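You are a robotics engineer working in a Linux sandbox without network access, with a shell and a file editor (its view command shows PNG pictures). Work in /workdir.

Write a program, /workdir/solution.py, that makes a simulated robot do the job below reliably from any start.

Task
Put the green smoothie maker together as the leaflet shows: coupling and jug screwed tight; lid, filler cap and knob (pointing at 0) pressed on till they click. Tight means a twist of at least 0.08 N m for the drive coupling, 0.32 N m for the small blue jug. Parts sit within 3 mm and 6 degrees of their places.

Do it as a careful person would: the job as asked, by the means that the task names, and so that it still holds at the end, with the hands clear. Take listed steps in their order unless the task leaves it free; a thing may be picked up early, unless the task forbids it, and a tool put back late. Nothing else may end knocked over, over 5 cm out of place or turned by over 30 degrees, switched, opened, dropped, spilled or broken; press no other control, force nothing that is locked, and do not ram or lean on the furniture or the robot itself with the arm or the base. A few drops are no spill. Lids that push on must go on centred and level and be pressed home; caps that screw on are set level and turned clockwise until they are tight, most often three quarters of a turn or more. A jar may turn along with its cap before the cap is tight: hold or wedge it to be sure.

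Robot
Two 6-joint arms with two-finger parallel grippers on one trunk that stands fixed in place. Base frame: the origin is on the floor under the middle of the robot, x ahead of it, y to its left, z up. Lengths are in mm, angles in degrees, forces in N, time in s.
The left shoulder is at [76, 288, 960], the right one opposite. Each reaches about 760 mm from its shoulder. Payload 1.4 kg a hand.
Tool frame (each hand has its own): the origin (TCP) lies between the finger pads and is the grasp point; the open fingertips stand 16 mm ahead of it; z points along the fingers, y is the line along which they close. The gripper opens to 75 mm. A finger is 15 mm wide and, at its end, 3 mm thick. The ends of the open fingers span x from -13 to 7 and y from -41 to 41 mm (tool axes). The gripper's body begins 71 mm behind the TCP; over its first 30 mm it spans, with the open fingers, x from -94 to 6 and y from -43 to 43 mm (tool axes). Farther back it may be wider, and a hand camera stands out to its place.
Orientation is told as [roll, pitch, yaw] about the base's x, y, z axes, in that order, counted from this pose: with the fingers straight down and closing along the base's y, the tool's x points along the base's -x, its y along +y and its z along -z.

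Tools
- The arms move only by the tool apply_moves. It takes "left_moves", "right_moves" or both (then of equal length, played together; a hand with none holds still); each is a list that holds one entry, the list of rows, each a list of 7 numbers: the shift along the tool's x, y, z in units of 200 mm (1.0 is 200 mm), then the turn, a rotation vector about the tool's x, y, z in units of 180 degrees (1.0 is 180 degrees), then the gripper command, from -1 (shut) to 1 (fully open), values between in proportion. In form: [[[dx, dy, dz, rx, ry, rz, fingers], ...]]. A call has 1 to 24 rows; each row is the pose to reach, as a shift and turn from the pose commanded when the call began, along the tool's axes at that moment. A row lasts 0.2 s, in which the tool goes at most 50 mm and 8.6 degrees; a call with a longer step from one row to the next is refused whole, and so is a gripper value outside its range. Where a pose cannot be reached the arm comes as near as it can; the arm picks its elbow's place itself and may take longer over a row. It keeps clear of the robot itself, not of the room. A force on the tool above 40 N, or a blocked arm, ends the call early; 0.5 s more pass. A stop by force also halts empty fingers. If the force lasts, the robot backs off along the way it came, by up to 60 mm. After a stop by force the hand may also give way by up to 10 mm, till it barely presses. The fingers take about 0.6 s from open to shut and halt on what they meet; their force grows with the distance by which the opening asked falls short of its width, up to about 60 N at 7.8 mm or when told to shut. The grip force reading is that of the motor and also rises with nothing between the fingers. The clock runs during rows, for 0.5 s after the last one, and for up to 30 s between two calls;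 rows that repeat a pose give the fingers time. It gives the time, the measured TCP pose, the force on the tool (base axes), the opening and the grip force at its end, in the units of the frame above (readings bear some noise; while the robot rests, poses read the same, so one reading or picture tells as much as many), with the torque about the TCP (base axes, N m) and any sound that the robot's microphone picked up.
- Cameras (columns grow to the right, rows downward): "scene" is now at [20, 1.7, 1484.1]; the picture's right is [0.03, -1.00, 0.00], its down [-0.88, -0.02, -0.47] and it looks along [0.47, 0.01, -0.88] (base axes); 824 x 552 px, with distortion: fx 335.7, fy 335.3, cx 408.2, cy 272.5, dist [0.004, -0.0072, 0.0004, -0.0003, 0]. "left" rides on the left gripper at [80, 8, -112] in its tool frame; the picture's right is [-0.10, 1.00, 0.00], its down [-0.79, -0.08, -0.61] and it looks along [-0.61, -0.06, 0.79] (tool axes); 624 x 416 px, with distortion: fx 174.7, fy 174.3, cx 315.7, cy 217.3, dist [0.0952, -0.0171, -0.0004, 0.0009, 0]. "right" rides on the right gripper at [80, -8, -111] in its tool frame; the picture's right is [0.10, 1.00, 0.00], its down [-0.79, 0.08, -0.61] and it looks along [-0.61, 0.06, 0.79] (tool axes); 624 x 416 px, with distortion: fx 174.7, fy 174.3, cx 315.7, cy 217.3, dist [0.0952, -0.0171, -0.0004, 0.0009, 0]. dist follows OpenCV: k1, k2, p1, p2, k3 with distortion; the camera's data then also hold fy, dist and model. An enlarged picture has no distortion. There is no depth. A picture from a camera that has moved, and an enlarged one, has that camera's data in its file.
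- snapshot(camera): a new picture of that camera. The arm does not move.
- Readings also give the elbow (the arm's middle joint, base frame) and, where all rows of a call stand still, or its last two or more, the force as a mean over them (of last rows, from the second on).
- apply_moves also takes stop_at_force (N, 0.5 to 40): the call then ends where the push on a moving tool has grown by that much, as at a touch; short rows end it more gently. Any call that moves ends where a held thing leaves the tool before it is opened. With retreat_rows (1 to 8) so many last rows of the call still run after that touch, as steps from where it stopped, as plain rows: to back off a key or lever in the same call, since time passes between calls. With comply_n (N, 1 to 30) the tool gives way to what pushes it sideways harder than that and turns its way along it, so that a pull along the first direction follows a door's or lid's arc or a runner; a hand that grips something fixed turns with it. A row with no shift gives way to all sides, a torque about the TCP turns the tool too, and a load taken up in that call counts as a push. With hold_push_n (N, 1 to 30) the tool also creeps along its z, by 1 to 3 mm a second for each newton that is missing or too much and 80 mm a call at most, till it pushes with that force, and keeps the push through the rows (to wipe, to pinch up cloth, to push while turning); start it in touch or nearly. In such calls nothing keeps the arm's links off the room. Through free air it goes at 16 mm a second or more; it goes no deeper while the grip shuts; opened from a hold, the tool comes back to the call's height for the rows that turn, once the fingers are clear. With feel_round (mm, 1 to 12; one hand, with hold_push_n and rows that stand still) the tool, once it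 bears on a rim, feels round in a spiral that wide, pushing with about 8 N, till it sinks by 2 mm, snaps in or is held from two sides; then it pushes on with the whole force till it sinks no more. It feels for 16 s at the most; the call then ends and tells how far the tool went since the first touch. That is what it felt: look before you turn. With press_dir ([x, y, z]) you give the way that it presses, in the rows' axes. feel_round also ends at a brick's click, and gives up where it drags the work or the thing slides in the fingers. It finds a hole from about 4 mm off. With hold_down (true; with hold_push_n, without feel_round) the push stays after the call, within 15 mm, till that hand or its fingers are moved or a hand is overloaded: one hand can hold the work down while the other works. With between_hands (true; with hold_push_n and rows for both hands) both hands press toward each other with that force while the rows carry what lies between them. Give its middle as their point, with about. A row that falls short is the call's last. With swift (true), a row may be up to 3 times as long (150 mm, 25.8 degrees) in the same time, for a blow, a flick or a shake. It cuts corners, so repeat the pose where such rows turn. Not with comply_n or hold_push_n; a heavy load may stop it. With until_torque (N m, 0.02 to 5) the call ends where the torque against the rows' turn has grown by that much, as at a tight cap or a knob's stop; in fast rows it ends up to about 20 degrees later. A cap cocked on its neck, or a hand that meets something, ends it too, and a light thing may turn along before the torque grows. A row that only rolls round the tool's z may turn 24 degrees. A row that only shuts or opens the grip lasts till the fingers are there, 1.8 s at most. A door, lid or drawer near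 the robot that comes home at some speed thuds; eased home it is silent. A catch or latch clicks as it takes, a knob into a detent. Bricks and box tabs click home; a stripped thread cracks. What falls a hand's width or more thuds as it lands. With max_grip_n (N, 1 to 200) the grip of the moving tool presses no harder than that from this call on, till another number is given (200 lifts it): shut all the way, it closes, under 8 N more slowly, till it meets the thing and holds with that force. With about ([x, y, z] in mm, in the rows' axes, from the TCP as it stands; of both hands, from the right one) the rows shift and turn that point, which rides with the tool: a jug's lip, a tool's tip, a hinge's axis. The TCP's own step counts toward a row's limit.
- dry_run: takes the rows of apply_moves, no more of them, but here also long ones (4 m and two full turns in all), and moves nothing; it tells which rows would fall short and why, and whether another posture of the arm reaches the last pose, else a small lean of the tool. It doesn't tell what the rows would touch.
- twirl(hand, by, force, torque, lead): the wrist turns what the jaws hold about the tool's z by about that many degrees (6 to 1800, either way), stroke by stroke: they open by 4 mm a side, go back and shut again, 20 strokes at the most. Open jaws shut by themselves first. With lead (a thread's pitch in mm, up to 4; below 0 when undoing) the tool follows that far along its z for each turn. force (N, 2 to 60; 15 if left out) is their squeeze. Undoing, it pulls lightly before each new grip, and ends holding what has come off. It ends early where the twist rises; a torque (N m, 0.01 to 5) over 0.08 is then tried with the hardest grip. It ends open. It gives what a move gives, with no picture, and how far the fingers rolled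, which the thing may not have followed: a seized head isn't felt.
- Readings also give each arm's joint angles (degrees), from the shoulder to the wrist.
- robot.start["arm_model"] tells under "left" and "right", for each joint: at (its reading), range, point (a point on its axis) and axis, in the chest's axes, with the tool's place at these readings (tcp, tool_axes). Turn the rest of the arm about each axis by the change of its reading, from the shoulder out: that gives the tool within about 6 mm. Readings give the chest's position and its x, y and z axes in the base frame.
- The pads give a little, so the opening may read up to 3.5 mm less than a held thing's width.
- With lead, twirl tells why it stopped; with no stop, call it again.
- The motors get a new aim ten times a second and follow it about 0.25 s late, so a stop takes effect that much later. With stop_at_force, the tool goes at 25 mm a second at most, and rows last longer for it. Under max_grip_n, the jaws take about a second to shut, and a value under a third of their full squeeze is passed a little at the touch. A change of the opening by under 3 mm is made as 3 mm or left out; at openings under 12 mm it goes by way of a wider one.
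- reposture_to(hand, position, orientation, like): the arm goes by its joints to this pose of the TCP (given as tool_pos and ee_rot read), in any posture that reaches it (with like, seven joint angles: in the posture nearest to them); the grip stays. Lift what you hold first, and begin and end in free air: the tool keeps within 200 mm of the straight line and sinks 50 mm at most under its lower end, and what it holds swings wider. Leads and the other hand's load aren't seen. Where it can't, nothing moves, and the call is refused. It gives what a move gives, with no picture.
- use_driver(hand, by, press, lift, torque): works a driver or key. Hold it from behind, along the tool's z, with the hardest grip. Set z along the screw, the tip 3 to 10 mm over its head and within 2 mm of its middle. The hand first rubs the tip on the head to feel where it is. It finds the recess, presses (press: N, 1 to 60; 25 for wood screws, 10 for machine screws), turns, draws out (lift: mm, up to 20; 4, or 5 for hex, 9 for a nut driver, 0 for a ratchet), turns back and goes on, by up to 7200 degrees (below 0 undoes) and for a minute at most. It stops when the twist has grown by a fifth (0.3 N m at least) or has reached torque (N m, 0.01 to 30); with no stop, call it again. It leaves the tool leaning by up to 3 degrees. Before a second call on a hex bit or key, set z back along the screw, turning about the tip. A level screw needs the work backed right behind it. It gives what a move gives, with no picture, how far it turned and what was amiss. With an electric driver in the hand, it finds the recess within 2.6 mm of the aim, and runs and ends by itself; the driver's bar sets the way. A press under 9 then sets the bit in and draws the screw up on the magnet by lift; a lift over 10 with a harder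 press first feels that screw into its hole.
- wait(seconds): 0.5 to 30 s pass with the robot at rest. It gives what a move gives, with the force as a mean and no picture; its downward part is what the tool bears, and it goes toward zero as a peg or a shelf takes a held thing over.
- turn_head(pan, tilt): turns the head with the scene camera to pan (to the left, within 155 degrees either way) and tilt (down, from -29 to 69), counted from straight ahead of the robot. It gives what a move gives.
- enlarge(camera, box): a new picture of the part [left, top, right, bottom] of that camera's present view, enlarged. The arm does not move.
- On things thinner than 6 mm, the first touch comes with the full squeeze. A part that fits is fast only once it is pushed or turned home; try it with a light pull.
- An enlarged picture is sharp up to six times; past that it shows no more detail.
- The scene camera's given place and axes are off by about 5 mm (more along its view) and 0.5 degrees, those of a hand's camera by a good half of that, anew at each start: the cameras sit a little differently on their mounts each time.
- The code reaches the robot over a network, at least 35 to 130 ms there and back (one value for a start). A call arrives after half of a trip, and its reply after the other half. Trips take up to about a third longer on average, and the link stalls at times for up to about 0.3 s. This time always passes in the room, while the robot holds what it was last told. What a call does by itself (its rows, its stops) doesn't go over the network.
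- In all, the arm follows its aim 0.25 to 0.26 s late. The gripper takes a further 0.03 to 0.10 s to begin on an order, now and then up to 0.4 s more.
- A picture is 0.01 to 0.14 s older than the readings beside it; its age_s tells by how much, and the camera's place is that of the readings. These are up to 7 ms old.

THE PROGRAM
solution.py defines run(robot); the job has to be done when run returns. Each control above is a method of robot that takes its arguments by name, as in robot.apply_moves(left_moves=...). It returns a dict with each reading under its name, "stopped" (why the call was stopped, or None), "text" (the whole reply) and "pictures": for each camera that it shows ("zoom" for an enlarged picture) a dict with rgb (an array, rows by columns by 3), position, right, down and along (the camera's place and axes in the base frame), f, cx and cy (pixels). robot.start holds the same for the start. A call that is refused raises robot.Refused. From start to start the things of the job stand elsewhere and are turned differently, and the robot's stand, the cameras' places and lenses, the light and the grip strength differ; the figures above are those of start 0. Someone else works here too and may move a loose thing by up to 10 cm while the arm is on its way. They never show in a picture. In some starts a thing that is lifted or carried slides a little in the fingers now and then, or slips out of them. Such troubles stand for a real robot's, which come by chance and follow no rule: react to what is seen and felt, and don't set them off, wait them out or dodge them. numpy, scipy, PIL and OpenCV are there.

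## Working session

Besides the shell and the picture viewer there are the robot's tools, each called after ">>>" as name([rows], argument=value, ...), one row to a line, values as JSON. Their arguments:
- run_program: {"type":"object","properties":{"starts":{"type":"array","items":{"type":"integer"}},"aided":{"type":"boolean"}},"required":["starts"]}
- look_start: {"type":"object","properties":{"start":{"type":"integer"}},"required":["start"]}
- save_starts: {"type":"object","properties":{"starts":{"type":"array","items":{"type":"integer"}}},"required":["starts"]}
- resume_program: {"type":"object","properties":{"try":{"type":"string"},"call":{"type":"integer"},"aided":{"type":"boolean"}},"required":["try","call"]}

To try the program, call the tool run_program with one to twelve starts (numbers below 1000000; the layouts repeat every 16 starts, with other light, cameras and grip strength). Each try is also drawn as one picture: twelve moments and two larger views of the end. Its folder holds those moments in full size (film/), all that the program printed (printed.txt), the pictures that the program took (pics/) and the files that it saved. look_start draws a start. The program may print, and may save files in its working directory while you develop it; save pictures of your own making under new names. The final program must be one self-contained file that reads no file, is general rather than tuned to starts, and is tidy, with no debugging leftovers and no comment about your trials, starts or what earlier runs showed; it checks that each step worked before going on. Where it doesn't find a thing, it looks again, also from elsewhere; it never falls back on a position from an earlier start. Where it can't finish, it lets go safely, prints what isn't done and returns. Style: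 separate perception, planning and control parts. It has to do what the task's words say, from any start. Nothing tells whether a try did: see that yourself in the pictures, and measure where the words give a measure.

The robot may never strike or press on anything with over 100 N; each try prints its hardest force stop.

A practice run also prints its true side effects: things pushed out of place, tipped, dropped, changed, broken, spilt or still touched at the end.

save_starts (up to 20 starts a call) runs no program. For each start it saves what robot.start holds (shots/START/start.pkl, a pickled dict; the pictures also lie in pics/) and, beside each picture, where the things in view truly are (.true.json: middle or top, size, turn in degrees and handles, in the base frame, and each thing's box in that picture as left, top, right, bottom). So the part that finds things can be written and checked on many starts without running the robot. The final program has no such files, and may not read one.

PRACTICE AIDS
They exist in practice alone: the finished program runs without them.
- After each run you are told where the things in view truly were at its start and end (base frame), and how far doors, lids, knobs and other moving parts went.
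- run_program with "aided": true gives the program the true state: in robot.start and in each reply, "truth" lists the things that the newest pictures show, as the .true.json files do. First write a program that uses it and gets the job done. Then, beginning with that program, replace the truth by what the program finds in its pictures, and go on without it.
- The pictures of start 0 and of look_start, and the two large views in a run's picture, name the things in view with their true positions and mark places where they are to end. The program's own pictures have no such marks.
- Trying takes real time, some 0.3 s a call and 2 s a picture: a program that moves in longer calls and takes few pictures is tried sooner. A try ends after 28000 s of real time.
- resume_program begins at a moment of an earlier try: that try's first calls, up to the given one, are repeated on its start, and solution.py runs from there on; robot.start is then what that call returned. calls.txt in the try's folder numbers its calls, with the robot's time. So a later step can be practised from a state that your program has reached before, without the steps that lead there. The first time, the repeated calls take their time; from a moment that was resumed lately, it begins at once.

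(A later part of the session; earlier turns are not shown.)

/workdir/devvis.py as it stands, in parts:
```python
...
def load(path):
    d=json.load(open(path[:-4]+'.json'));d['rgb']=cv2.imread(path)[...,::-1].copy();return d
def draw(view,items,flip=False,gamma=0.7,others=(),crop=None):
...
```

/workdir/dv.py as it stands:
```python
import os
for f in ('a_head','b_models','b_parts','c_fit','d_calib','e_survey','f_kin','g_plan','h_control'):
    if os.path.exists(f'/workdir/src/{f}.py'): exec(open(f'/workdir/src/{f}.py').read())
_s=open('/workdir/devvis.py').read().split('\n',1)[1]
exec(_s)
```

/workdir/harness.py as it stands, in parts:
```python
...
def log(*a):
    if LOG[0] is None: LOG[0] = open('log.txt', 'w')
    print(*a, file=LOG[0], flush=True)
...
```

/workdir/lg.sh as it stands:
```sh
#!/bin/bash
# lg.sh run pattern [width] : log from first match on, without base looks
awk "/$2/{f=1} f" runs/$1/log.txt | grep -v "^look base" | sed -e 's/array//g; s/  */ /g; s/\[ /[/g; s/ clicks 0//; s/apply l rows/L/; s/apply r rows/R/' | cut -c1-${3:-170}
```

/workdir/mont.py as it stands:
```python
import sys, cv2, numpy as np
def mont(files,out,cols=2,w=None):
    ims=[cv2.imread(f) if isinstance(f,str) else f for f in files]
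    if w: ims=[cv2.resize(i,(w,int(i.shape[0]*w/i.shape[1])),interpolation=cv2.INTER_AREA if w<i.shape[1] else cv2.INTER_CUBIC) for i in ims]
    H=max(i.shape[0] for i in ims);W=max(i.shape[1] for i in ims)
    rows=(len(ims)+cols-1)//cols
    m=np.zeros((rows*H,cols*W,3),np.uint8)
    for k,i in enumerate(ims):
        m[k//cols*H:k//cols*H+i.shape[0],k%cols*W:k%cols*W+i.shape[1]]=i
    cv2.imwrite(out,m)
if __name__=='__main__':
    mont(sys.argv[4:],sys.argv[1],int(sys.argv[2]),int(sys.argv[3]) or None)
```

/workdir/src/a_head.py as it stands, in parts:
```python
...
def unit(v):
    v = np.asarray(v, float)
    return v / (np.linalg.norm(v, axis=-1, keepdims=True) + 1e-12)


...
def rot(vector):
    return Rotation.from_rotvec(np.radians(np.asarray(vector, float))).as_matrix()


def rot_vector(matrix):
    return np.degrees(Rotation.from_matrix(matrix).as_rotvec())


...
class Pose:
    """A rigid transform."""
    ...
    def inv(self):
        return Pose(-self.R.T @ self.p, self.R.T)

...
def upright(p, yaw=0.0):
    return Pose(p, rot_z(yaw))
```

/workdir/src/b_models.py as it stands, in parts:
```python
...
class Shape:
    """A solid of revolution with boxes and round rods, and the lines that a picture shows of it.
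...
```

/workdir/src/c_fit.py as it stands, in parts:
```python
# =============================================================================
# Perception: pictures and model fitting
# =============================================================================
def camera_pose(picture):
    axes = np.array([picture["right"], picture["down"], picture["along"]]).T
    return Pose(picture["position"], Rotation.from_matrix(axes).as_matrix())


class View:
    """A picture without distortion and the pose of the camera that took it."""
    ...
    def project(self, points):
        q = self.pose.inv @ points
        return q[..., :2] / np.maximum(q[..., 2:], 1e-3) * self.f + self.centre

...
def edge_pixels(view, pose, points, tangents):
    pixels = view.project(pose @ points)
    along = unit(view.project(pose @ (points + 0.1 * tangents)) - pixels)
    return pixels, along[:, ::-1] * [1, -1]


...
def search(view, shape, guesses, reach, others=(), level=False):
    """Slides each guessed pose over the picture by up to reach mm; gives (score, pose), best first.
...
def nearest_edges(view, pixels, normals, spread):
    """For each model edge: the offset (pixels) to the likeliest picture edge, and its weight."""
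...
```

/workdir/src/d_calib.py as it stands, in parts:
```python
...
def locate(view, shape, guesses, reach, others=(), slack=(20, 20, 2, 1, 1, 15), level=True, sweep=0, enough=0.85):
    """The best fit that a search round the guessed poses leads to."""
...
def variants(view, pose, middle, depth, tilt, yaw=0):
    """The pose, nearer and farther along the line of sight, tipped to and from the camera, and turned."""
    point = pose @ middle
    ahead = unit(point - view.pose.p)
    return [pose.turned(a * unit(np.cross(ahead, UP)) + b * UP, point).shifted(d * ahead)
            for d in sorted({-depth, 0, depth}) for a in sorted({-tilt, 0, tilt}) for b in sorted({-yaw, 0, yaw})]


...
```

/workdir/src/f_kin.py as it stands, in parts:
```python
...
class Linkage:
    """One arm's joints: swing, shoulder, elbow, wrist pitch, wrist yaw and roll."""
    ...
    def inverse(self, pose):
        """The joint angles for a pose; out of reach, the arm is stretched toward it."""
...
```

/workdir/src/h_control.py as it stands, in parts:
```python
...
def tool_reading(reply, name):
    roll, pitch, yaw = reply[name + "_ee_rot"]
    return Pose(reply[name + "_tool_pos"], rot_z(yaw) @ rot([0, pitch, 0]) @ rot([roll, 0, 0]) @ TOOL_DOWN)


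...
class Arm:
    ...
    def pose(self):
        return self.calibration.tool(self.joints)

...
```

```bash
cd /workdir; cat > t17.py <<'EOF'
from dv import *
import pickle,json,glob,re,sys
np.set_printoptions(precision=1,suppress=True,linewidth=200)
L=Linkage(1)
for s in sys.argv[2:]:
    D=f'runs/{sys.argv[1]}_start{s}'
    js=sorted(glob.glob(D+'/pics/*zoom*.json'))
    cams=[camera_pose(json.load(open(j))) for j in js]
    st=pickle.load(open(f'shots/{int(s)%16}/start.pkl','rb'))
    mount=tool_reading(st,'left').inv@camera_pose(st['pictures']['left'])
    looks=[l for l in open(D+'/log.txt') if l.startswith(('look','held'))]
    pks=sorted(glob.glob(D+'/dbg/*.pkl'))
    print('==',s,len(js),len(looks),len(pks))
    k=0
    for l,p in list(zip(looks,pks))[:9]:
        pk=pickle.load(open(p,'rb')); im=cv2.imdecode(pk['png'],1)
        while not np.array_equal(cv2.imread(js[k].replace('.json','.png'))[...,::-1],im): k+=1
        if not l.startswith('look base'): continue
        q=float(re.search(r' q (\S+)',l).group(1))
        t=[float(v) for v in re.findall(r'-?\d+\.?\d*',l.split('true')[1])]
        T=upright(t[:3],t[3]); cam=cams[k]
        c=Pose(*pk['cam']); f=Pose(*pk['items'][0][1:]); tc=T@(c.inv@f).inv
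        jr=L.inverse(cam@mount.inv); jt=L.inverse(tc@mount.inv)
        print('q',q,'joints',jr,'err',jt-jr,'pos',tc.p-cam.p)
EOF
python3 t17.py 015 5 13 10 4 12
```

```text
== 5 33 27 27
q 0.95 joints [-41.4  37.7  67.7  39.8  -0.6   0.2] err [-0.5 -5.5  9.1 -8.1 -1.5 -2.7] pos [-13.3  -2.9  -3.5]
q 0.95 joints [-40.6  62.2  29.6  85.8   2.    1.6] err [ -0.6 -13.4  23.3 -17.2  -2.3  -3.1] pos [-17.5  -1.7  -6.7]
q 0.54 joints [-46.8  74.4  31.3  83.8  23.  -39.8] err [ 0.2 -7.5 13.2 -7.2 -2.6  2. ] pos [-7.3  9.1  8. ]
q 0.66 joints [-34.7  74.7  32.3  82.9 -18.4  43.4] err [ -0.2 -15.2  28.9 -19.5   0.   -3. ] pos [-26.1  10.9  -3.4]
q 0.65 joints [-40.4  49.9  58.6  20.4   1.5   2.4] err [-2.5 -7.1  9.6 -4.7  1.9  0.6] pos [-24.7  -2.5  13.8]
q 0.41 joints [-37.6  59.8  44.6  40.2   7.1  -4.3] err [ -0.3 -10.2  15.6  -8.3  -1.5   3.3] pos [-13.7  14.8  13.8]
q 0.46 joints [-37.7  60.7  47.6  36.5   7.6  -4.5] err [-0.3 -9.1 15.2 -9.1 -1.3  1.9] pos [-13.6  11.2   7.5]
q 0.52 joints [-39.   51.5  56.9  35.9   8.9  -2.6] err [-2.6 -7.7 10.8 -4.5  7.  -7.7] pos [-33.5 -10.7  10. ]
== 13 23 22 22
q 0.94 joints [-24.3  39.9  63.6  41.6  -0.4  -0. ] err [-0.8 -4.2  6.  -5.7  0.9 -0.8] pos [-5.9 -4.5  2.2]
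q 0.85 joints [-23.3  64.6  28.4  86.4   0.3  -0.1] err [ -1.  -10.1  18.  -13.1   0.7  -0.9] pos [-9.9 -4.4 -5.1]
q 0.79 joints [-29.   70.7  32.2  78.9  19.9 -40.4] err [ -0.8  -9.   17.1 -12.    0.7  -1.3] pos [-9.7 -2.5 -5.9]
q 0.79 joints [-17.7  72.6  29.1  80.8 -20.   41.5] err [ -0.9  -9.8  19.6 -13.6   0.2  -0.7] pos [-11.2  -4.5  -6.7]
q 0.93 joints [-23.3  47.4  67.2  15.1  -1.2   0.5] err [-0.7 -3.9  5.8 -5.3  1.1 -0.7] pos [-6.  -4.7  6.5]
q 0.9 joints [-18.4  55.9  52.4  30.7  -5.4   4.3] err [-0.9 -5.3  8.8 -7.2  1.2 -1. ] pos [-7.4 -6.6  4. ]
q 0.93 joints [-18.8  56.6  55.4  27.2  -5.2   4.5] err [-0.6 -4.7  7.9 -6.8  0.9 -0.8] pos [-5.5 -4.   4. ]
q 0.95 joints [-24.9  23.4 107.    7.9   2.1  -1.3] err [-1.  -3.2  3.5 -3.9  1.9 -1.7] pos [-5.9 -5.9  4.4]
== 10 28 28 28
q 0.96 joints [-32.4  28.3  81.9  34.9  -0.3  -0.1] err [-0.6  2.1 -2.1  1.4  2.6  3.3] pos [ 6.7  2.2 -2.8]
q 0.95 joints [-31.2  34.1  64.   65.4  -2.8  -2.4] err [-1.1  2.  -2.1  1.3  2.6  2.9] pos [ 4.9 -0.6 -2.6]
q 0.96 joints [-38.   48.7  48.4  59.4  19.  -46.3] err [-0.5  4.5 -7.3  4.7  2.8  3.1] pos [ 3.6  2.9 -6.1]
q 0.98 joints [-25.1  49.4  49.3  58.8 -23.2  37.9] err [-1.   1.8 -2.   1.1  2.5  2.7] pos [ 5.9 -3.5 -2.7]
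q 0.96 joints [-31.5  30.1  94.2  -0.2  -2.4  -3.8] err [-0.7  2.4 -2.9  2.3  2.9  3.6] pos [ 6.9  1.9 -4.3]
q 0.97 joints [-35.   53.7  46.6  53.   -6.4   4.8] err [-0.6  3.2 -4.6  2.7  2.8  3.1] pos [ 7.1  1.3 -4.1]
q 0.98 joints [-35.1  54.7  49.4  49.8  -6.1   4.7] err [-0.5  3.  -4.3  2.6  2.6  3.2] pos [ 7.3  1.7 -3.9]
q 0.97 joints [-37.3  43.2  64.6  42.9  -4.5   5.1] err [-0.6  2.3 -2.6  1.7  2.4  3.9] pos [ 7.5  1.9 -4.1]
== 4 23 21 21
q 0.94 joints [-41.5  45.8  54.2  44.5  -0.7   0.2] err [-0.9 -2.9  4.5 -5.2  1.2 -0.5] pos [-3.2 -6.5  0.7]
q 0.77 joints [-40.6  63.4  31.3  84.5  -0.   -0.3] err [-1.1 -6.  11.6 -9.5  1.  -0.9] pos [-6.5 -5.1 -8.4]
q 0.96 joints [-46.3  69.7  31.   77.2  19.7 -40.6] err [-0.8 -6.5 12.6 -9.9  1.1 -0.9] pos [-5.  -3.1 -6.8]
q 0.71 joints [-35.1  70.5  32.7  76.8 -21.4  41.6] err [ -1.2  -6.1  12.1 -10.1   1.1  -1.2] pos [-6.4 -7.1 -4.8]
q 0.95 joints [-40.7  50.7  60.5  18.4  -1.1   0.7] err [-0.8 -2.9  4.6 -5.   1.1 -0.3] pos [-3.8 -5.3  4.5]
q 0.88 joints [-44.1  58.9  46.3  33.2  -1.1   0.8] err [-0.8 -3.5  6.1 -6.   1.2 -0.4] pos [-4.  -5.8  2. ]
q 0.97 joints [-44.2  59.3  49.9  29.3  -1.1   0.8] err [-0.8 -3.2  5.6 -5.9  1.2 -0.4] pos [-3.5 -5.9  1.7]
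q 0.9 joints [-47.3  47.6  67.1  23.2   1.1  -2.3] err [-1.1 -2.3  3.6 -4.6  1.8 -1. ] pos [-5.6 -7.3  1.8]
== 12 22 21 21
q 0.92 joints [-30.   30.7  78.8  35.6  -0.2  -0. ] err [ 0.9  3.2 -4.7  5.9  0.3  1.1] pos [3.8 7.8 1.7]
q 0.95 joints [-30.5  36.3  61.   63.7  -0.7  -0.4] err [ 0.8  4.2 -6.8  6.8  0.8  1. ] pos [5.6 5.9 5.5]
q 0.96 joints [-36.5  50.8  45.   57.7  19.8 -42.1] err [  0.9   7.6 -13.8  10.7   0.7   1. ] pos [ 5.8  7.4 -0.1]
q 0.96 joints [-24.2  50.3  47.7  56.7 -21.4  41.7] err [ 0.6  5.1 -8.9  8.4  0.2  1. ] pos [ 1.1  6.7 -0.6]
q 0.93 joints [-30.7  30.8  92.8  -2.3  -0.9   0.2] err [ 1.1  2.7 -3.6  5.7 -0.4  1. ] pos [ 2.9  9.8 -5.5]
q 0.94 joints [-33.6  54.3  45.4  51.5  -7.8  15.5] err [ 1.   5.  -8.9  8.4  0.5  1.1] pos [ 3.6 10.3  1.9]
q 0.94 joints [-33.7  55.1  51.3  46.1  -8.   15.4] err [ 1.1  4.6 -8.   8.1  0.4  1.2] pos [ 4.4 10.5  1.6]
q 0.94 joints [-37.4  39.3  71.1  38.5  -5.2  11.3] err [ 1.1  3.2 -4.8  6.2  0.4  1.3] pos [5.1 9.7 0.9]
```

```bash
cd /workdir; ./lg.sh 015_start4 "^look coupling" 150 | head -14; echo; ./lg.sh 015_start7 "^look coupling" 200 | sed -n '12,75p'
```

```text
look coupling [460. 64.6 742.5] yaw -88.0 tilt 0.3 q 0.41 148 true coupling [451. 67. 744.] yaw -88.0 tilt 0
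 #32 t51.7 L 1 p[433.9 79.7 775.5] F[1.4 0. 1.3] T[0.03, 0.03, -0.01] w45.7/0 
look coupling [459. 65.2 747.8] yaw -87.9 tilt 1.1 q 0.50 148 true coupling [451. 67. 744.] yaw -88.0 tilt 0
 #34 t53.2 L 3 p[435.8 79.4 758.7] F[0.7 -0.7 -0.9] T[0.0, -0.02, 0.0] w45.7/0 
reach coupling [-0.8 -0.3 -1.6]
 #35 t55.7 apply {'max_grip_n': 30} l rows 1 p[436.3 78.6 758.6] F[0.2 0.6 0.2] T[0.05, 0.0, -0.01] w0.0/14 
look coupling [451.9 65.5 746.2] yaw -88.0 tilt 0.0 q 0.17 71 true coupling [459. 56. 744.] yaw -106.0 tilt 0
 #37 t56.9 L 2 p[434.3 79.6 777.7] F[0.8 0.4 -0.6] T[-0.02, -0.04, -0.02] w0.0/14 
held coupling [443.1 64.4 757.7] yaw -88.0 tilt 0.4 q 0.30 shift [-5.8 -3.3 -5.1] [-0.3 -0.4 -0. ] true coupling [459. 56. 744.] yaw -106.0 tilt 0
 #39 t62.7 L 24 p[458. -72. 862.] F[1.2 -1.2 -0.6] T[-0.02, 0.04, -0.03] w0.0/14 
 #40 t63.9 L 3 p[453.6 -76.8 867.5] F[-1.3 0.9 0.3] T[-0.05, -0.02, -0.01] w0.0/14 
held coupling [467. -95.6 858. ] yaw -56.4 tilt 0.9 q 0.33 shift [2.4 -5.8 6. ] [0.1 -0.1 0. ] true coupling [459. 56. 744.] yaw -106.0 tilt 0
 #43 t66.5 L 7 p[459.9 -78.7 858.5] F[-2.5 1.2 1.5] T[-0.03, -0.03, 0.06] w0.0/14 
gauge coupling est [-35.8 30.6 10.2] yaw -0.2 tilt 1.4 | true (([-31.5, 170.9, -89.2]), ' yaw -106.0 tilt 0') lag [0.4 3.5 -5. 2.6 0.6 0.6]

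 #44 t62.2 L 3 p[517.6 -8.7 862.4] F[2. -2.7 1.4] T[-0.01, 0.01, 0.0] w27.5/27 
gauge coupling est [-3.1 -0.7 7.5] yaw -0.2 tilt 0.9 | true (([-4.5, -1.2, 7.8]), '] yaw -60.0 tilt 1') lag [0.3 -1.4 0.3 -0.3 0.5 0.3]
 #46 t63.5 L 3 p[519.7 -9.8 864.8] F[0.7 -1. -0.7] T[0.0, 0.03, 0.0] w27.5/26 
gauge coupling est [0.3 -0.7 10. ] yaw -0.2 tilt 0.3 | true (([-1.5, -1.2, 10.8]), '] yaw -60.0 tilt 1') lag [0. -1.3 -0. -0.5 0.6 0.6]
 #48 t64.9 L 3 p[518.7 -7.8 862.5] F[-0.8 1. -0.8] T[-0.01, 0.03, -0.01] w27.5/27 
gauge coupling est [-0.3 1.4 8.6] yaw -0.4 tilt 1.0 | true (([-1.5, 0.8, 8.8]), '] yaw -60.0 tilt 1') lag [0. 0.3 -0.4 0.2 0.3 0.2]
 #50 t66.3 L 3 p[521.7 -10.8 864.3] F[0.9 -0.4 -0.1] T[0.02, -0.05, 0.02] w27.5/27 
gauge coupling est [2.7 -1.5 10. ] yaw -0.4 tilt 0.6 | true (([1.5, -1.2, 10.8]), '] yaw -60.0 tilt 1') lag [0. 0.3 -0.1 0. -0.4 -0.2]
 #52 t67.7 L 3 p[517.2 -8.2 863.7] F[-0.2 -0.1 0.6] T[-0.01, 0.0, 0.04] w27.5/27 
gauge coupling est [-2.1 1.3 9.6] yaw -0.0 tilt 0.9 | true (([-3.5, 0.8, 9.8]), '] yaw -60.0 tilt 1') lag [0. 0.4 0.1 -0.2 -0.3 -0.2]
 #54 t69.0 L 3 p[521.7 -11.4 862.5] F[2.2 -1.4 0.9] T[0.01, 0.07, 0.01] w27.5/27 
gauge coupling est [3. -1.6 8.3] yaw -0.2 tilt 0.6 | true (([1.5, -2.2, 8.8]), '] yaw -59.0 tilt 1') lag [0.1 -0.6 1.9 -1.2 0.1 0. ]
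 #56 t70.5 L 3 p[519.5 -9.7 859.9] F[0.3 -1. 0.7] T[-0.01, -0.02, -0.04] w27.5/27 
gauge coupling est [0.7 0.1 5.5] yaw -0.2 tilt 0.8 | true (([-0.5, -0.2, 5.8]), '] yaw -59.0 tilt 1') lag [0. -0.3 0.8 0.3 -0.6 -0.1]
 #58 t71.8 L 3 p[519.9 -9.8 855.8] F[4.3 -2.1 0. ] T[0.05, -0.03, 0.02] w27.5/26 
gauge coupling est [1.1 0.3 1.4] yaw 0.2 tilt 0.8 | true (([0.5, -0.2, 1.8]), '] yaw -58.0 tilt 1') lag [0. 0. -0.2 0.7 -0.8 -0.1]
 #60 t72.9 apply {'max_grip_n': 10} l rows 1 p[519.8 -9.5 856.9] F[-0.9 0.3 -0.2] T[0.0, -0.04, -0.02] w27.7/13 
 #61 t74.8 L 6 p[520.4 -6.7 854.4] F[3.5 -2.7 0.9] T[0.0, 0.05, 0.01] w27.5/12 
turn 0 30 [0. 0.1 -29.8] [-0. -0.5 -2.9] coupling [522. -6. 834.] yaw -85.0 tilt 0 base yaw -178.0 tilt 0 lag [0.3 -0.3 0.7 0.9 -0.5 0.6]
 #62 t76.5 L 6 p[520.2 -5.8 853.3] F[-2.6 0.6 0.3] T[0.0, -0.04, 0.01] w27.5/11 
turn 0 60 [-0.1 0.2 -59.8] [-0.6 -1.7 -4.3] coupling [522. -6. 834.] yaw -115.0 tilt 0 base yaw -178.0 tilt 0 lag [0.4 1. -0.3 1.6 -0.2 0.7]
 #63 t78.4 L 6 p[520.6 -4.6 853. ] F[-4.3 1.5 -1.5] T[-0.02, -0.05, 0.03] w27.5/12 
turn 0 91 [-0.2 0.4 -90.8] [-1.5 -2.3 -4.5] coupling [522. -6. 834.] yaw -146.0 tilt 0 base yaw -178.0 tilt 0 lag [0.5 0.7 0.3 0.8 0. 0.3]
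gauge coupling est [0.4 -1.2 -0.6] yaw 28.1 tilt 0.6 | true (([0.5, -0.2, 0.8]), ' yaw -146.0 tilt 0') lag [0.5 0.9 -0.3 1.3 -0. 0.3]
 #65 t79.5 L 1 p[520.6 -5. 853.8] F[-3.4 1.8 -2.2] T[0.03, -0.13, 0.02] w27.5/11 
 #66 t80.4 L 1 p[521.1 -5.2 853.3] F[2.1 -1.4 0.8] T[0.02, 0.01, -0.03] w41.5/0 
 #67 t85.6 L 23 p[518.1 -11.6 861.9] F[-3. 2.8 -0.3] T[-0.04, 0.01, -0.05] w41.5/0 
look coupling [522.1 -3.3 833.1] yaw -150.2 tilt 0.2 q 0.94 148 true coupling [522. -6. 834.] yaw -146.0 tilt 0
 #69 t86.5 L 1 p[519.9 -7.9 853.9] F[-0.8 -0.8 -0.2] T[-0.01, 0.03, 0.02] w41.5/0 
 #70 t87.3 L 1 p[523.6 -5.7 853.7] F[0.6 -0.4 0.1] T[0.01, 0.0, -0.01] w41.5/0 
 #71 t88.0 L 1 p[521. -8.1 852.1] F[-1.1 0.8 -0.8] T[-0.06, -0.01, -0.03] w41.5/0 
 #72 t88.8 L 1 p[520. -10.2 852.3] F[0.6 -0.1 -0.3] T[-0.03, -0.02, 0.0] w41.5/0 
 #73 t90.5 apply {'max_grip_n': 10} l rows 1 p[519.5 -10.3 856.7] F[-0.1 1.6 -0.3] T[0.0, 0.01, -0.01] w28.2/13 
 #74 t92.3 L 6 p[520.6 -6.6 856.6] F[2.3 -2.3 4. ] T[0.05, 0.04, 0.02] w28.2/13 
turn 1 30 [-0.1 -0.1 -29.8] [-0.2 -1. -0.5] coupling [522. -6. 834.] yaw -176.0 tilt 0 base yaw -178.0 tilt 0 lag [0.3 0.1 0.6 0.9 -0.5 0.6]
 #75 t94.0 L 6 p[520.3 -5.8 855.6] F[-2.8 0.8 0.4] T[-0.09, 0.03, 0.01] w28.2/12 
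turn 1 60 [-0.1 0.2 -60. ] [-1.2 -2.6 -1.7] coupling [522. -6. 834.] yaw 154.0 tilt 0 base yaw -178.0 tilt 0 lag [0.5 1. 0.1 1. -0.2 0.6]
 #76 t95.8 L 6 p[521. -4.7 855.5] F[-3.8 1.3 0.6] T[-0.05, 0.01, 0.04] w28.2/12 
turn 1 90 [-0.4 0. -90.1] [-2. -3.5 -1.7] coupling [522. -6. 834.] yaw 124.0 tilt 0 base yaw -178.0 tilt 0 lag [0.5 1.2 -0.3 1.2 0.3 0.6]
gauge coupling est [0.6 -2.2 -1.6] yaw -61.9 tilt 0.3 | true (([0.5, -0.2, 0.8]), '] yaw 124.0 tilt 0') lag [0.5 1.5 -0.9 1.6 0.1 0.6]
 #78 t97.1 L 1 p[521.2 -5.3 856.7] F[3.7 -0.9 3. ] T[0.04, 0.08, -0.02] w28.2/13 
 #79 t98.5 L 1 p[520.8 -5.9 857.8] F[-2.1 0.9 -0.4] T[-0.01, -0.01, -0.01] w42.2/0 
 #80 t103.8 L 23 p[518.3 -11.2 861.4] F[-3.5 3.3 0.2] T[0.02, -0.03, 0.04] w42.2/0 
look coupling [522.4 -3.1 832.7] yaw 119.8 tilt 0.1 q 0.95 147 true coupling [522. -6. 834.] yaw 124.0 tilt 0
 #82 t104.6 L 1 p[522.4 -9.7 857.5] F[-2. 1. 0.5] T[-0.02, -0.03, -0.01] w42.2/0 
 #83 t105.4 L 1 p[525.2 -7. 854.4] F[2.2 -2.1 0.1] T[-0.02, 0.05, -0.01] w42.2/0 
 #84 t106.2 L 1 p[520.2 -7.7 852.4] F[-1.1 1.5 0.4] T[-0.03, -0.01, 0.02] w42.3/0 
 #85 t107.1 L 1 p[518.2 -10.2 854.3] F[-3. 3. 0.2] T[0.01, -0.02, -0.01] w42.2/0 
 #86 t108.9 apply {'max_grip_n': 10} l rows 1 p[518.8 -10.3 856.1] F[-1.2 1.1 0.8] T[0.09, -0.01, -0.01] w27.5/7 
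 #87 t110.6 L 6 p[519.9 -6.2 856.5] F[2.9 -3.5 2.6] T[0.07, -0.04, 0.01] w27.5/7 
turn 2 30 [-0.2 -0.1 -30. ] [0.2 -1. -0. ] coupling [522. -6. 834.] yaw 95.0 tilt 0 base yaw -178.0 tilt 0 lag [0.2 0.1 0.7 0.8 -0.2 0.4]
 #88 t112.4 L 6 p[519.6 -5. 855.6] F[-2.4 0.8 0.4] T[-0.06, 0.07, 0.04] w27.5/8 
turn 2 60 [-0.3 0.1 -60.2] [-1. -2.8 -1.1] coupling [522. -6. 834.] yaw 65.0 tilt 0 base yaw -178.0 tilt 0 lag [0.4 1. 0.3 1. 0. 0.4]
 #89 t114.2 L 6 p[520.7 -3.7 856. ] F[-0.8 -0.5 -0.7] T[0.01, 0.03, 0.06] w27.5/8 
turn 2 90 [-0.5 -0.2 -90.5] [-1.9 -4. -0.6] coupling [522. -6. 834.] yaw 35.0 tilt 0 base yaw -178.0 tilt 0 lag [0.5 1.3 -0.2 1.1 0.5 0.4]
gauge coupling est [1. -2.6 -1.5] yaw -152.4 tilt 0.4 | true (([0.5, -0.2, 0.8]), '.] yaw 35.0 tilt 0') lag [0.5 1.3 -0.3 1.2 0.4 0.4]
 #91 t115.1 L 1 p[520.8 -4.1 856.5] F[-0.1 -1.7 -0.6] T[0.01, 0.04, 0.07] w27.5/7 
 #92 t116.1 L 1 p[520.8 -4.1 856.4] F[-0.3 0. 0.2] T[-0.02, 0.01, 0.01] w41.7/0 
 #93 t121.2 L 23 p[518.2 -11. 861.5] F[-3.6 3.3 -0.6] T[-0.03, 0.0, -0.04] w41.7/0 
look coupling [522.2 -3.2 832.5] yaw 29.3 tilt 0.2 q 0.92 148 true coupling [522. -6. 834.] yaw 35.0 tilt 0
 #95 t122.2 L 1 p[523.8 -9.2 859.6] F[1.2 -1.3 0.7] T[0.01, 0.03, 0.0] w41.7/0 
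 #96 t123.0 L 1 p[521.5 -5.5 851.9] F[-0.5 0.1 1.6] T[-0.04, -0.02, -0.01] w41.7/0 
 #97 t123.8 L 1 p[522. -8.8 854.8] F[3. -2.8 0.2] T[0.0, 0.01, 0.02] w41.7/0 
 #98 t124.5 L 1 p[520.9 -11.1 853.3] F[-1.2 -0.5 -0.3] T[0.02, 0.01, -0.01] w41.7/0 
```

```bash
cd /workdir; grep -E "^turn|heard" runs/015_start7/log.txt | sed -e 's/  */ /g; s/\[ /[/g' | cut -c1-175 | tail -24; grep -h "#1[3-6][0-9] " runs/015_start7/log.txt | grep "rows 6" | sed -e 's/  */ /g; s/\[ /[/g' | cut -c1-130 | tail -9; python3 mont.py /tmp/m.png 3 600 runs/015_start4/dbg/00[89]*.jpg runs/015_start4/dbg/010*.jpg $(ls runs/015_start7/dbg/*coupling.jpg | sed -n '1p;4p;8p')
```

```text
turn 0 91 [-0.2 0.4 -90.8] [-1.5 -2.3 -4.5] coupling [522. -6. 834.] yaw -146.0 tilt 0 base yaw -178.0 tilt 0 lag [0.5 0.7 0.3 0.8 0. 0.3]
turn 1 30 [-0.1 -0.1 -29.8] [-0.2 -1. -0.5] coupling [522. -6. 834.] yaw -176.0 tilt 0 base yaw -178.0 tilt 0 lag [0.3 0.1 0.6 0.9 -0.5 0.6]
turn 1 60 [-0.1 0.2 -60. ] [-1.2 -2.6 -1.7] coupling [522. -6. 834.] yaw 154.0 tilt 0 base yaw -178.0 tilt 0 lag [0.5 1. 0.1 1. -0.2 0.6]
turn 1 90 [-0.4 0. -90.1] [-2. -3.5 -1.7] coupling [522. -6. 834.] yaw 124.0 tilt 0 base yaw -178.0 tilt 0 lag [0.5 1.2 -0.3 1.2 0.3 0.6]
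turn 2 30 [-0.2 -0.1 -30. ] [0.2 -1. -0. ] coupling [522. -6. 834.] yaw 95.0 tilt 0 base yaw -178.0 tilt 0 lag [0.2 0.1 0.7 0.8 -0.2 0.4]
turn 2 60 [-0.3 0.1 -60.2] [-1. -2.8 -1.1] coupling [522. -6. 834.] yaw 65.0 tilt 0 base yaw -178.0 tilt 0 lag [0.4 1. 0.3 1. 0. 0.4]
turn 2 90 [-0.5 -0.2 -90.5] [-1.9 -4. -0.6] coupling [522. -6. 834.] yaw 35.0 tilt 0 base yaw -178.0 tilt 0 lag [0.5 1.3 -0.2 1.1 0.5 0.4]
turn 3 30 [-0.1 -0. -29.7] [-0.4 -1.2 -1.1] coupling [522. -6. 833.] yaw 5.0 tilt 0 base yaw -178.0 tilt 0 lag [0.4 -0.1 0.8 0.8 -0.5 0.8]
turn 3 60 [-0.3 0.4 -60.2] [-1.3 -2.3 -1.9] coupling [522. -6. 833.] yaw -25.0 tilt 0 base yaw -178.0 tilt 0 lag [0.4 0.9 0.4 0.7 0.1 0.4]
turn 3 90 [-0.4 0.4 -90.3] [-2.1 -3.4 -1.8] coupling [522. -6. 833.] yaw -55.0 tilt 0 base yaw -178.0 tilt 0 lag [0.5 0.4 1.3 0. 0.2 0.5]
turn 4 30 [-0.1 0.1 -29.7] [-0.7 -1.8 -1. ] coupling [522. -6. 833.] yaw -84.0 tilt 0 base yaw -178.0 tilt 0 lag [0.4 -0.2 1.1 0.5 -0.4 0.8]
turn 4 60 [-0.4 0.3 -59.8] [-1.4 -2.4 -1.7] coupling [522. -6. 833.] yaw -114.0 tilt 0 base yaw -178.0 tilt 0 lag [0.4 1.1 0.1 1. 0. 0.8]
turn 4 90 [-0.6 0.3 -90.1] [-2.5 -3.3 -1.6] coupling [522. -6. 833.] yaw -145.0 tilt 0 base yaw -178.0 tilt 0 lag [0.5 0.9 0.4 0.6 0.4 0.6]
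turn 5 30 [-0.2 -0.2 -29.9] [-0.9 -1.6 -0.8] coupling [522. -6. 833.] yaw -174.0 tilt 0 base yaw -178.0 tilt 0 lag [0.4 0.3 -0. 1.3 -0.4 0.6]
turn 5 60 [-0.3 0.3 -59.9] [-1.5 -2.6 -1.8] coupling [522. -6. 833.] yaw 156.0 tilt 0 base yaw -178.0 tilt 0 lag [0.4 1. 0.1 1. -0. 0.8]
turn 5 90 [-0.6 0.3 -89.8] [-2.5 -3.6 -1.6] coupling [522. -6. 833.] yaw 126.0 tilt 0 base yaw -178.0 tilt 0 lag [0.5 0.9 0.4 0.6 0.3 0.8]
turn 6 30 [-0.2 -0.1 -29.8] [-0.3 -1.3 -0.2] coupling [522. -6. 833.] yaw 96.0 tilt 0 base yaw -178.0 tilt 0 lag [0.3 0.1 0.6 0.9 -0.4 0.6]
turn 6 60 [-0.2 0.3 -60.2] [-1.2 -2.5 -1. ] coupling [522. -6. 833.] yaw 66.0 tilt 0 base yaw -178.0 tilt 0 lag [0.4 0.8 0.7 0.5 0. 0.4]
turn 6 90 [-0.5 -0.2 -90.3] [-2.4 -3.2 -1.8] coupling [522. -6. 833.] yaw 36.0 tilt 0 base yaw -178.0 tilt 0 lag [0.5 1.7 -1.3 1.8 0.5 0.4]
turn 7 30 [-0.1 0.1 -30. ] [-0.2 -0.8 -1.6] coupling [522. -6. 832.] yaw 6.0 tilt 0 base yaw -178.0 tilt 0 lag [0.3 -0.2 0.9 0.7 -0.3 0.4]
turn 7 60 [-0.3 0.1 -59.8] [-0.8 -2.7 -2.1] coupling [522. -6. 832.] yaw -23.0 tilt 0 base yaw -178.0 tilt 0 lag [0.4 1. 0. 1.2 -0.1 0.8]
turn 7 90 [-0.6 0.1 -89.6] [-2. -3. -2.5] coupling [522. -6. 832.] yaw -49.0 tilt 0 base yaw -178.0 tilt 0 lag [0.5 1.3 -0.6 1.4 0.3 0.9]
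turn 8 30 [-0.6 -0.9 -29.4] [3.5 -3.9 0.2] coupling [522. -6. 832.] yaw -60.0 tilt 0 base yaw -178.0 tilt 0 lag [0.3 -0.2 0.9 1.6 -0.4 1. ]
turn 8 60 [-0.8 -2.6 -51.5] [9.4 -8.4 3.6] coupling [522. -6. 832.] yaw -60.0 tilt 0 base yaw -178.0 tilt 0 lag [0. 0. 0. 0. 0. 0.]
 #139 t181.6 apply l rows 6 p[521.1 -6.7 856.1] F[3.4 -3.8 1.5] T[0.1, 0.05, 0.04] w27.4/14 
 #140 t183.6 apply l rows 6 p[520.9 -5.9 855.5] F[1.3 -0.9 4.4] T[0.05, 0.01, 0.03] w27.4/14 
 #141 t185.3 apply l rows 6 p[520.9 -4.8 854.6] F[-2.9 0.1 0.1] T[-0.01, 0.02, 0.02] w27.4/14 
 #151 t198.8 apply l rows 6 p[519.3 -6.2 852.5] F[0.2 0.9 1.5] T[-0.06, 0.0, 0.04] w28.6/6 
 #152 t200.6 apply l rows 6 p[519.5 -4.8 852.2] F[-1.6 0. 0. ] T[-0.01, 0.0, 0.07] w28.6/6 
 #153 t202.4 apply l rows 6 p[520.4 -2.6 851.7] F[-4.8 0.7 0.3] T[0.02, -0.1, 0.12] w28.7/8 
 #164 t216.3 apply l rows 6 p[524.5 -8.7 855.8] F[2.4 -3. 1.4] T[-0.01, 0.02, 0.02] w28.2/8 
 #165 t217.9 apply l rows 6 p[529.5 -12.5 859.4] F[2.1 -2. 1.2] T[-0.06, 0.01, 0.08] w19.7/5 stopped in row 5 (left hand): the hel
```

View /tmp/m.png

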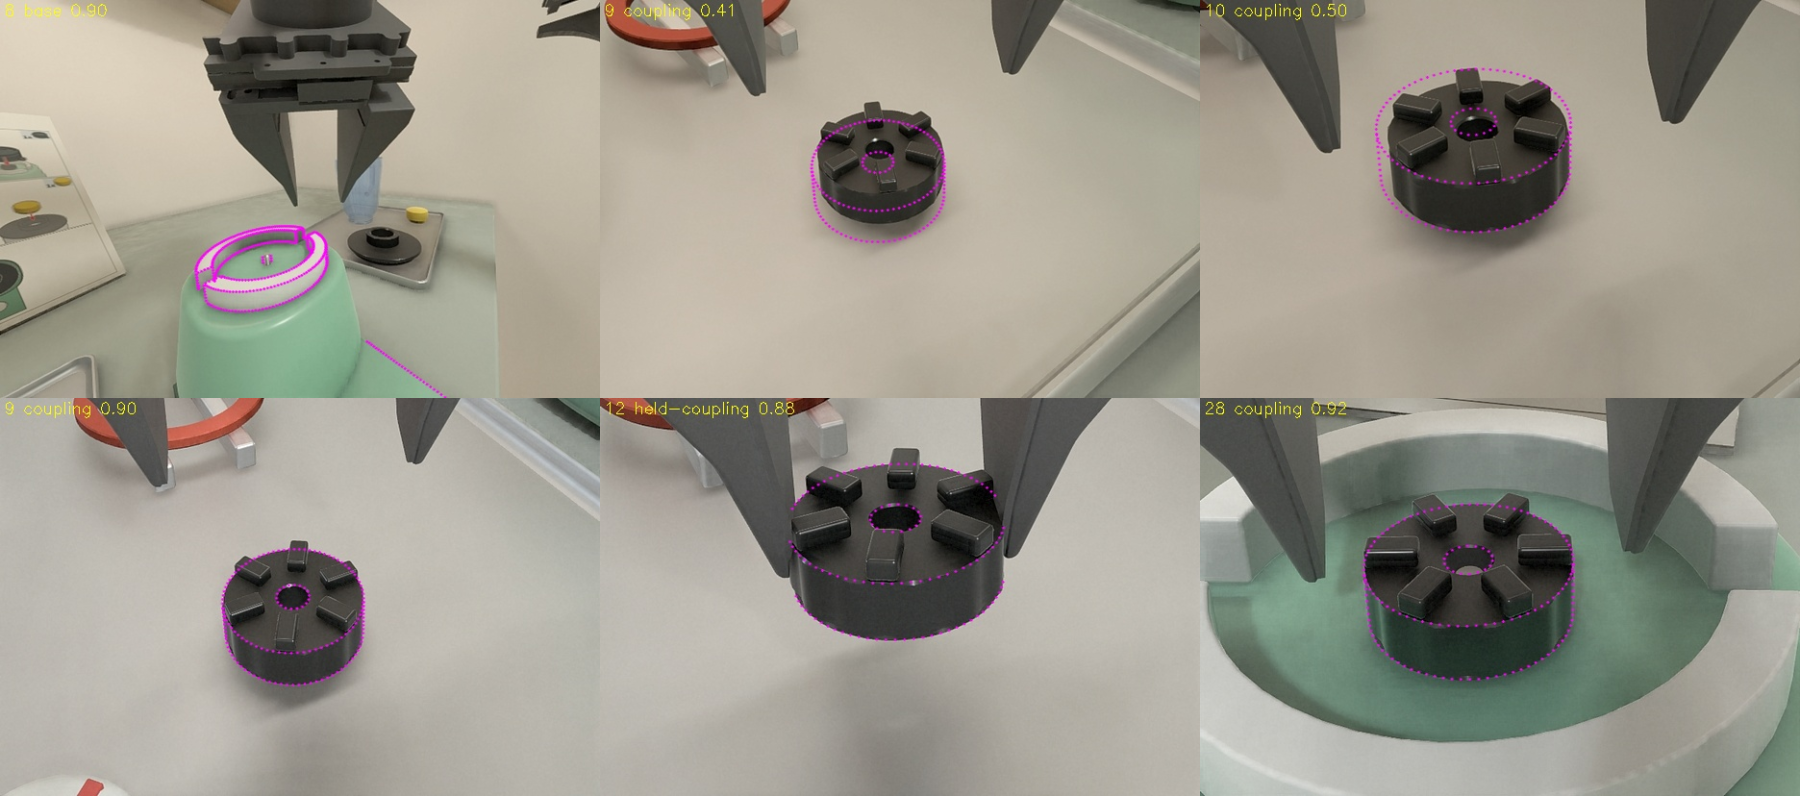

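```bash
cd /workdir
cat > t18.py <<'EOF'
from dv import *
import pickle,glob
np.set_printoptions(precision=2,suppress=True,linewidth=200)
ims=[]
for s in range(16):
    st=pickle.load(open(f'shots/{s}/start.pkl','rb'))
    for h in ('left','right'):
        m=tool_reading(st,h).inv@camera_pose(st['pictures'][h])
        if s<4: print(s,h,m.p,rot_vector(m.R),st[h+'_grip_width'],st['pictures'][h]['f'])
out=[]
for s in (10,6,8,7,12,11):
    st=pickle.load(open(f'shots/{s}/start.pkl','rb'))
    m=tool_reading(st,'left').inv@camera_pose(st['pictures']['left'])
    pk=pickle.load(open(f'runs/015_start{s}/dbg/003_base.pkl','rb'))
    v=View(dict(f=pk['f'],cx=pk['c'][0],cy=pk['c'][1],rgb=cv2.imdecode(pk['png'],1)),m)
    # rectify on the plane x=7 of the tool
    ys,zs=np.meshgrid(np.arange(70,-70,-.2),np.arange(-45,30,.2))
    P=np.dstack([0*ys+7,ys,zs]); im=cv2.remap(v.rgb[...,::-1].copy(),v.project(P).astype(np.float32),None,cv2.INTER_LINEAR)
    im=((im/255.)**.6*255).astype(np.uint8)
    for y in (-37.5,37.5): cv2.line(im,(int((70-y)*5),0),(int((70-y)*5),400),(0,0,255),1)
    cv2.line(im,(0,305),(700,305),(0,0,255),1)
    out.append(im)
cv2.imwrite('/tmp/m.png',np.vstack([np.hstack(out[i:i+2]) for i in (0,2,4)]))
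EOF
python3 t18.py
```

```text
0 left [  80.06    8.17 -111.62] [-28.54 -31.13  91.8 ] 75.0 174.7
0 right [  80.55   -6.81 -111.54] [-30.79 -27.55  81.06] 75.0 174.7
1 left [  79.66    7.92 -111.54] [-28.51 -31.31  91.74] 75.0 174.7
1 right [  78.98   -8.19 -111.67] [-30.64 -27.69  81.04] 75.0 174.7
2 left [  79.85    7.42 -111.18] [-28.5  -31.47  91.84] 75.0 174.7
2 right [  79.87   -9.28 -111.82] [-30.6  -27.73  81.15] 75.0 174.7
3 left [  80.12    7.25 -111.53] [-28.47 -31.38  91.81] 75.0 174.7
3 right [  81.08   -8.77 -111.64] [-30.53 -27.82  81.12] 75.0 174.7
```

View /tmp/m.png

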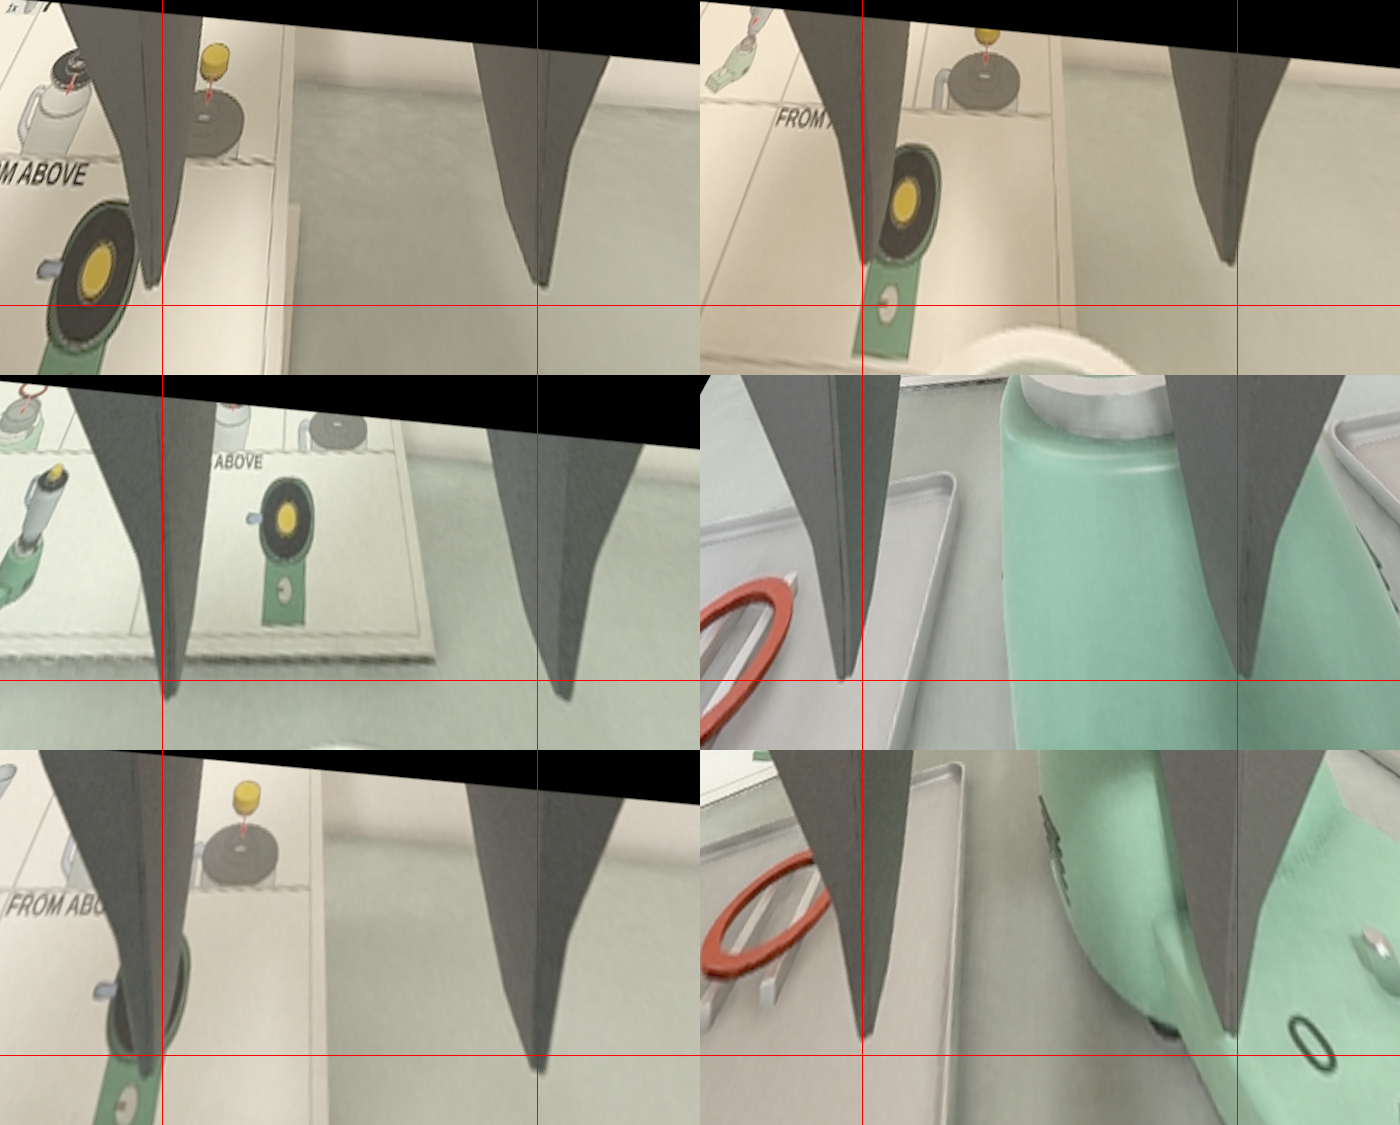

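```bash
cd /workdir; cat > t18.py <<'EOF'
from dv import *
import pickle,glob
np.set_printoptions(precision=2,suppress=True,linewidth=200)
def lines(g,half=37.5):
    t0,t1,z1,t2,xd,xf=g; out=[]
    for s in (-1,1):
        P=np.array([(7,half+t2,-38),(7,half+t1,z1),(7,half+t0,16),(7,half,16),(xd,half,16),(xf,half,-8)])*[1,s,1]
        out+=list(zip(P,P[1:]))
    return out
mk=lambda g: Shape([(0,0),(.5,0),(0,.5)],lines=lines(g),spacing=1.0)
g=np.array([3,8.5,-10,20,-6,-29.])
V=[]
for s in (10,6,8,7,12,11,13,14,4,5):
    st=pickle.load(open(f'shots/{s}/start.pkl','rb'))
    m=tool_reading(st,'left').inv@camera_pose(st['pictures']['left'])
    for k in (2,3,4):
        pk=pickle.load(open(f'runs/015_start{s}/dbg/00{k}_base.pkl','rb'))
        V.append((s,View(dict(f=pk['f'],cx=pk['c'][0],cy=pk['c'][1],rgb=cv2.imdecode(pk['png'],1)),m)))
sl=(5,5,5,.35,.35,.35)
for it in range(3):
    sh=mk(g); F=[locate(v,sh,variants(v,Pose(),(0,0,0),6,0),14,(),sl,level=False) for s,v in V]
    M=[]
    for (s,v),f in zip(V,F):
        if f.quality<.6: continue
        for li,(a,b) in enumerate(lines(g)):
            n=max(2,int(np.linalg.norm(b-a))); t=(np.arange(n)+.5)/n; t=t[(t>.1)&(t<.9)]
            px,nr=edge_pixels(v,f.pose,a+t[:,None]*(b-a),np.tile(unit(b-a),(len(t),1)))
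            o,w=nearest_edges(v,px,nr,2.0); M.append((len(M)//10,v,f.pose,li,t,px+o[:,None]*nr,nr,w))
    n=len(M)//10
    def res(x):
        L=lines(x[:6]); r=[x[6:].reshape(-1,6)[:,3:].ravel()/.3]
        for i,v,p,li,t,tg,nr,w in M:
            d=x[6+6*i:12+6*i]; a,b=L[li]; P=Pose(p.p+d[:3],rot(d[3:]))
            r.append(np.sum((v.project(P@(a+t[:,None]*(b-a)))-tg)*nr,1)*np.sqrt(w))
        return np.concatenate(r)
    x=least_squares(res,np.concatenate([g,np.zeros(6*n)]),loss='cauchy',max_nfev=8).x; g=x[:6]; print(g,n,np.mean([f.quality for f in F]))
for (s,v),f in zip(V,F): print(s,'%.2f'%f.quality,f.count,f.pose.p,rot_vector(f.pose.R))
print(np.mean([f.pose.p for f in F if f.quality>.6],0))
ims=[draw(v,[(sh,f.pose)],flip=True) for (s,v),f in list(zip(V,F))[1:12:3]]
cv2.imwrite('/tmp/m.png',np.hstack([cv2.resize(i,(600,400)) for i in ims[:3]]))
EOF
time python3 t18.py
```

```text
[  2.69   7.4  -10.75  18.76  -5.38 -22.85] 30 0.8137346301606266
[  2.9    7.61 -10.78  18.97  -4.69 -24.16] 30 0.9887470370656042
[  2.9    7.63 -10.85  18.97  -4.71 -24.09] 30 0.9921121863081824
10 1.00 204 [-0.06  0.9  -3.66] [ 0.03  0.16 -0.04]
10 0.99 187 [ 0.    0.86 -3.7 ] [ 0.01  0.06 -0.03]
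10 0.99 199 [-0.06  0.82 -3.64] [ 0.04  0.09 -0.04]
6 1.00 204 [-5.51  0.08  0.97] [ 0.05 -0.04  0.01]
6 1.00 180 [-5.55  0.02  1.05] [ 0.04 -0.03 -0.01]
6 1.00 204 [-5.52  0.08  1.  ] [ 0.04 -0.05 -0.  ]
8 0.98 204 [ 1.02 -3.08  1.87] [-0.07  0.08  0.05]
8 1.00 194 [ 1.04 -3.08  1.8 ] [-0.07  0.03  0.05]
8 1.00 200 [ 1.03 -3.11  1.83] [-0.06  0.04  0.04]
7 1.00 204 [ 2.09  1.47 -3.9 ] [ 0.1  -0.12 -0.08]
7 1.00 204 [ 2.1   1.45 -3.86] [ 0.1  -0.13 -0.08]
7 0.99 204 [ 2.11  1.45 -3.93] [ 0.12 -0.13 -0.07]
12 1.00 204 [0.38 1.58 3.07] [ 0.17  0.08 -0.14]
12 0.97 203 [0.47 1.62 2.79] [ 0.14  0.07 -0.1 ]
12 1.00 204 [0.38 1.57 3.01] [ 0.16  0.06 -0.13]
11 1.00 204 [-4.42  0.1   3.8 ] [ 0.08  0.04 -0.09]
11 1.00 204 [-4.44  0.03  3.88] [ 0.06  0.02 -0.07]
11 0.99 204 [-4.5   0.08  3.83] [ 0.04  0.01 -0.05]
13 0.99 204 [ 0.63  0.11 -1.47] [-0.19 -0.13  0.11]
13 1.00 204 [ 0.66  0.08 -1.53] [-0.19 -0.15  0.12]
13 0.96 204 [ 0.63  0.08 -1.32] [-0.15 -0.13  0.1 ]
14 1.00 204 [ 0.43 -0.78 -4.71] [ 0.08  0.04 -0.04]
14 1.00 184 [ 0.44 -0.8  -4.77] [ 0.06  0.   -0.03]
14 1.00 191 [ 0.4  -0.8  -4.69] [ 0.07  0.02 -0.05]
4 1.00 204 [ 1.91 -1.57 -1.06] [-0.2  -0.    0.11]
4 1.00 204 [ 1.9  -1.65 -1.  ] [-0.18 -0.01  0.1 ]
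4 0.99 204 [ 1.92 -1.62 -1.07] [-0.2   0.01  0.11]
5 0.95 204 [-4.81 -0.65 -1.02] [-0.03 -0.12 -0.03]
5 0.98 204 [-4.76 -0.62 -1.19] [-0.03 -0.11  0.02]
5 1.00 204 [-4.82 -0.63 -1.29] [ 0.04 -0.13 -0.04]
[-0.83 -0.2  -0.63]
real	0m42.926s
user	0m44.776s
sys	0m0.418s
```

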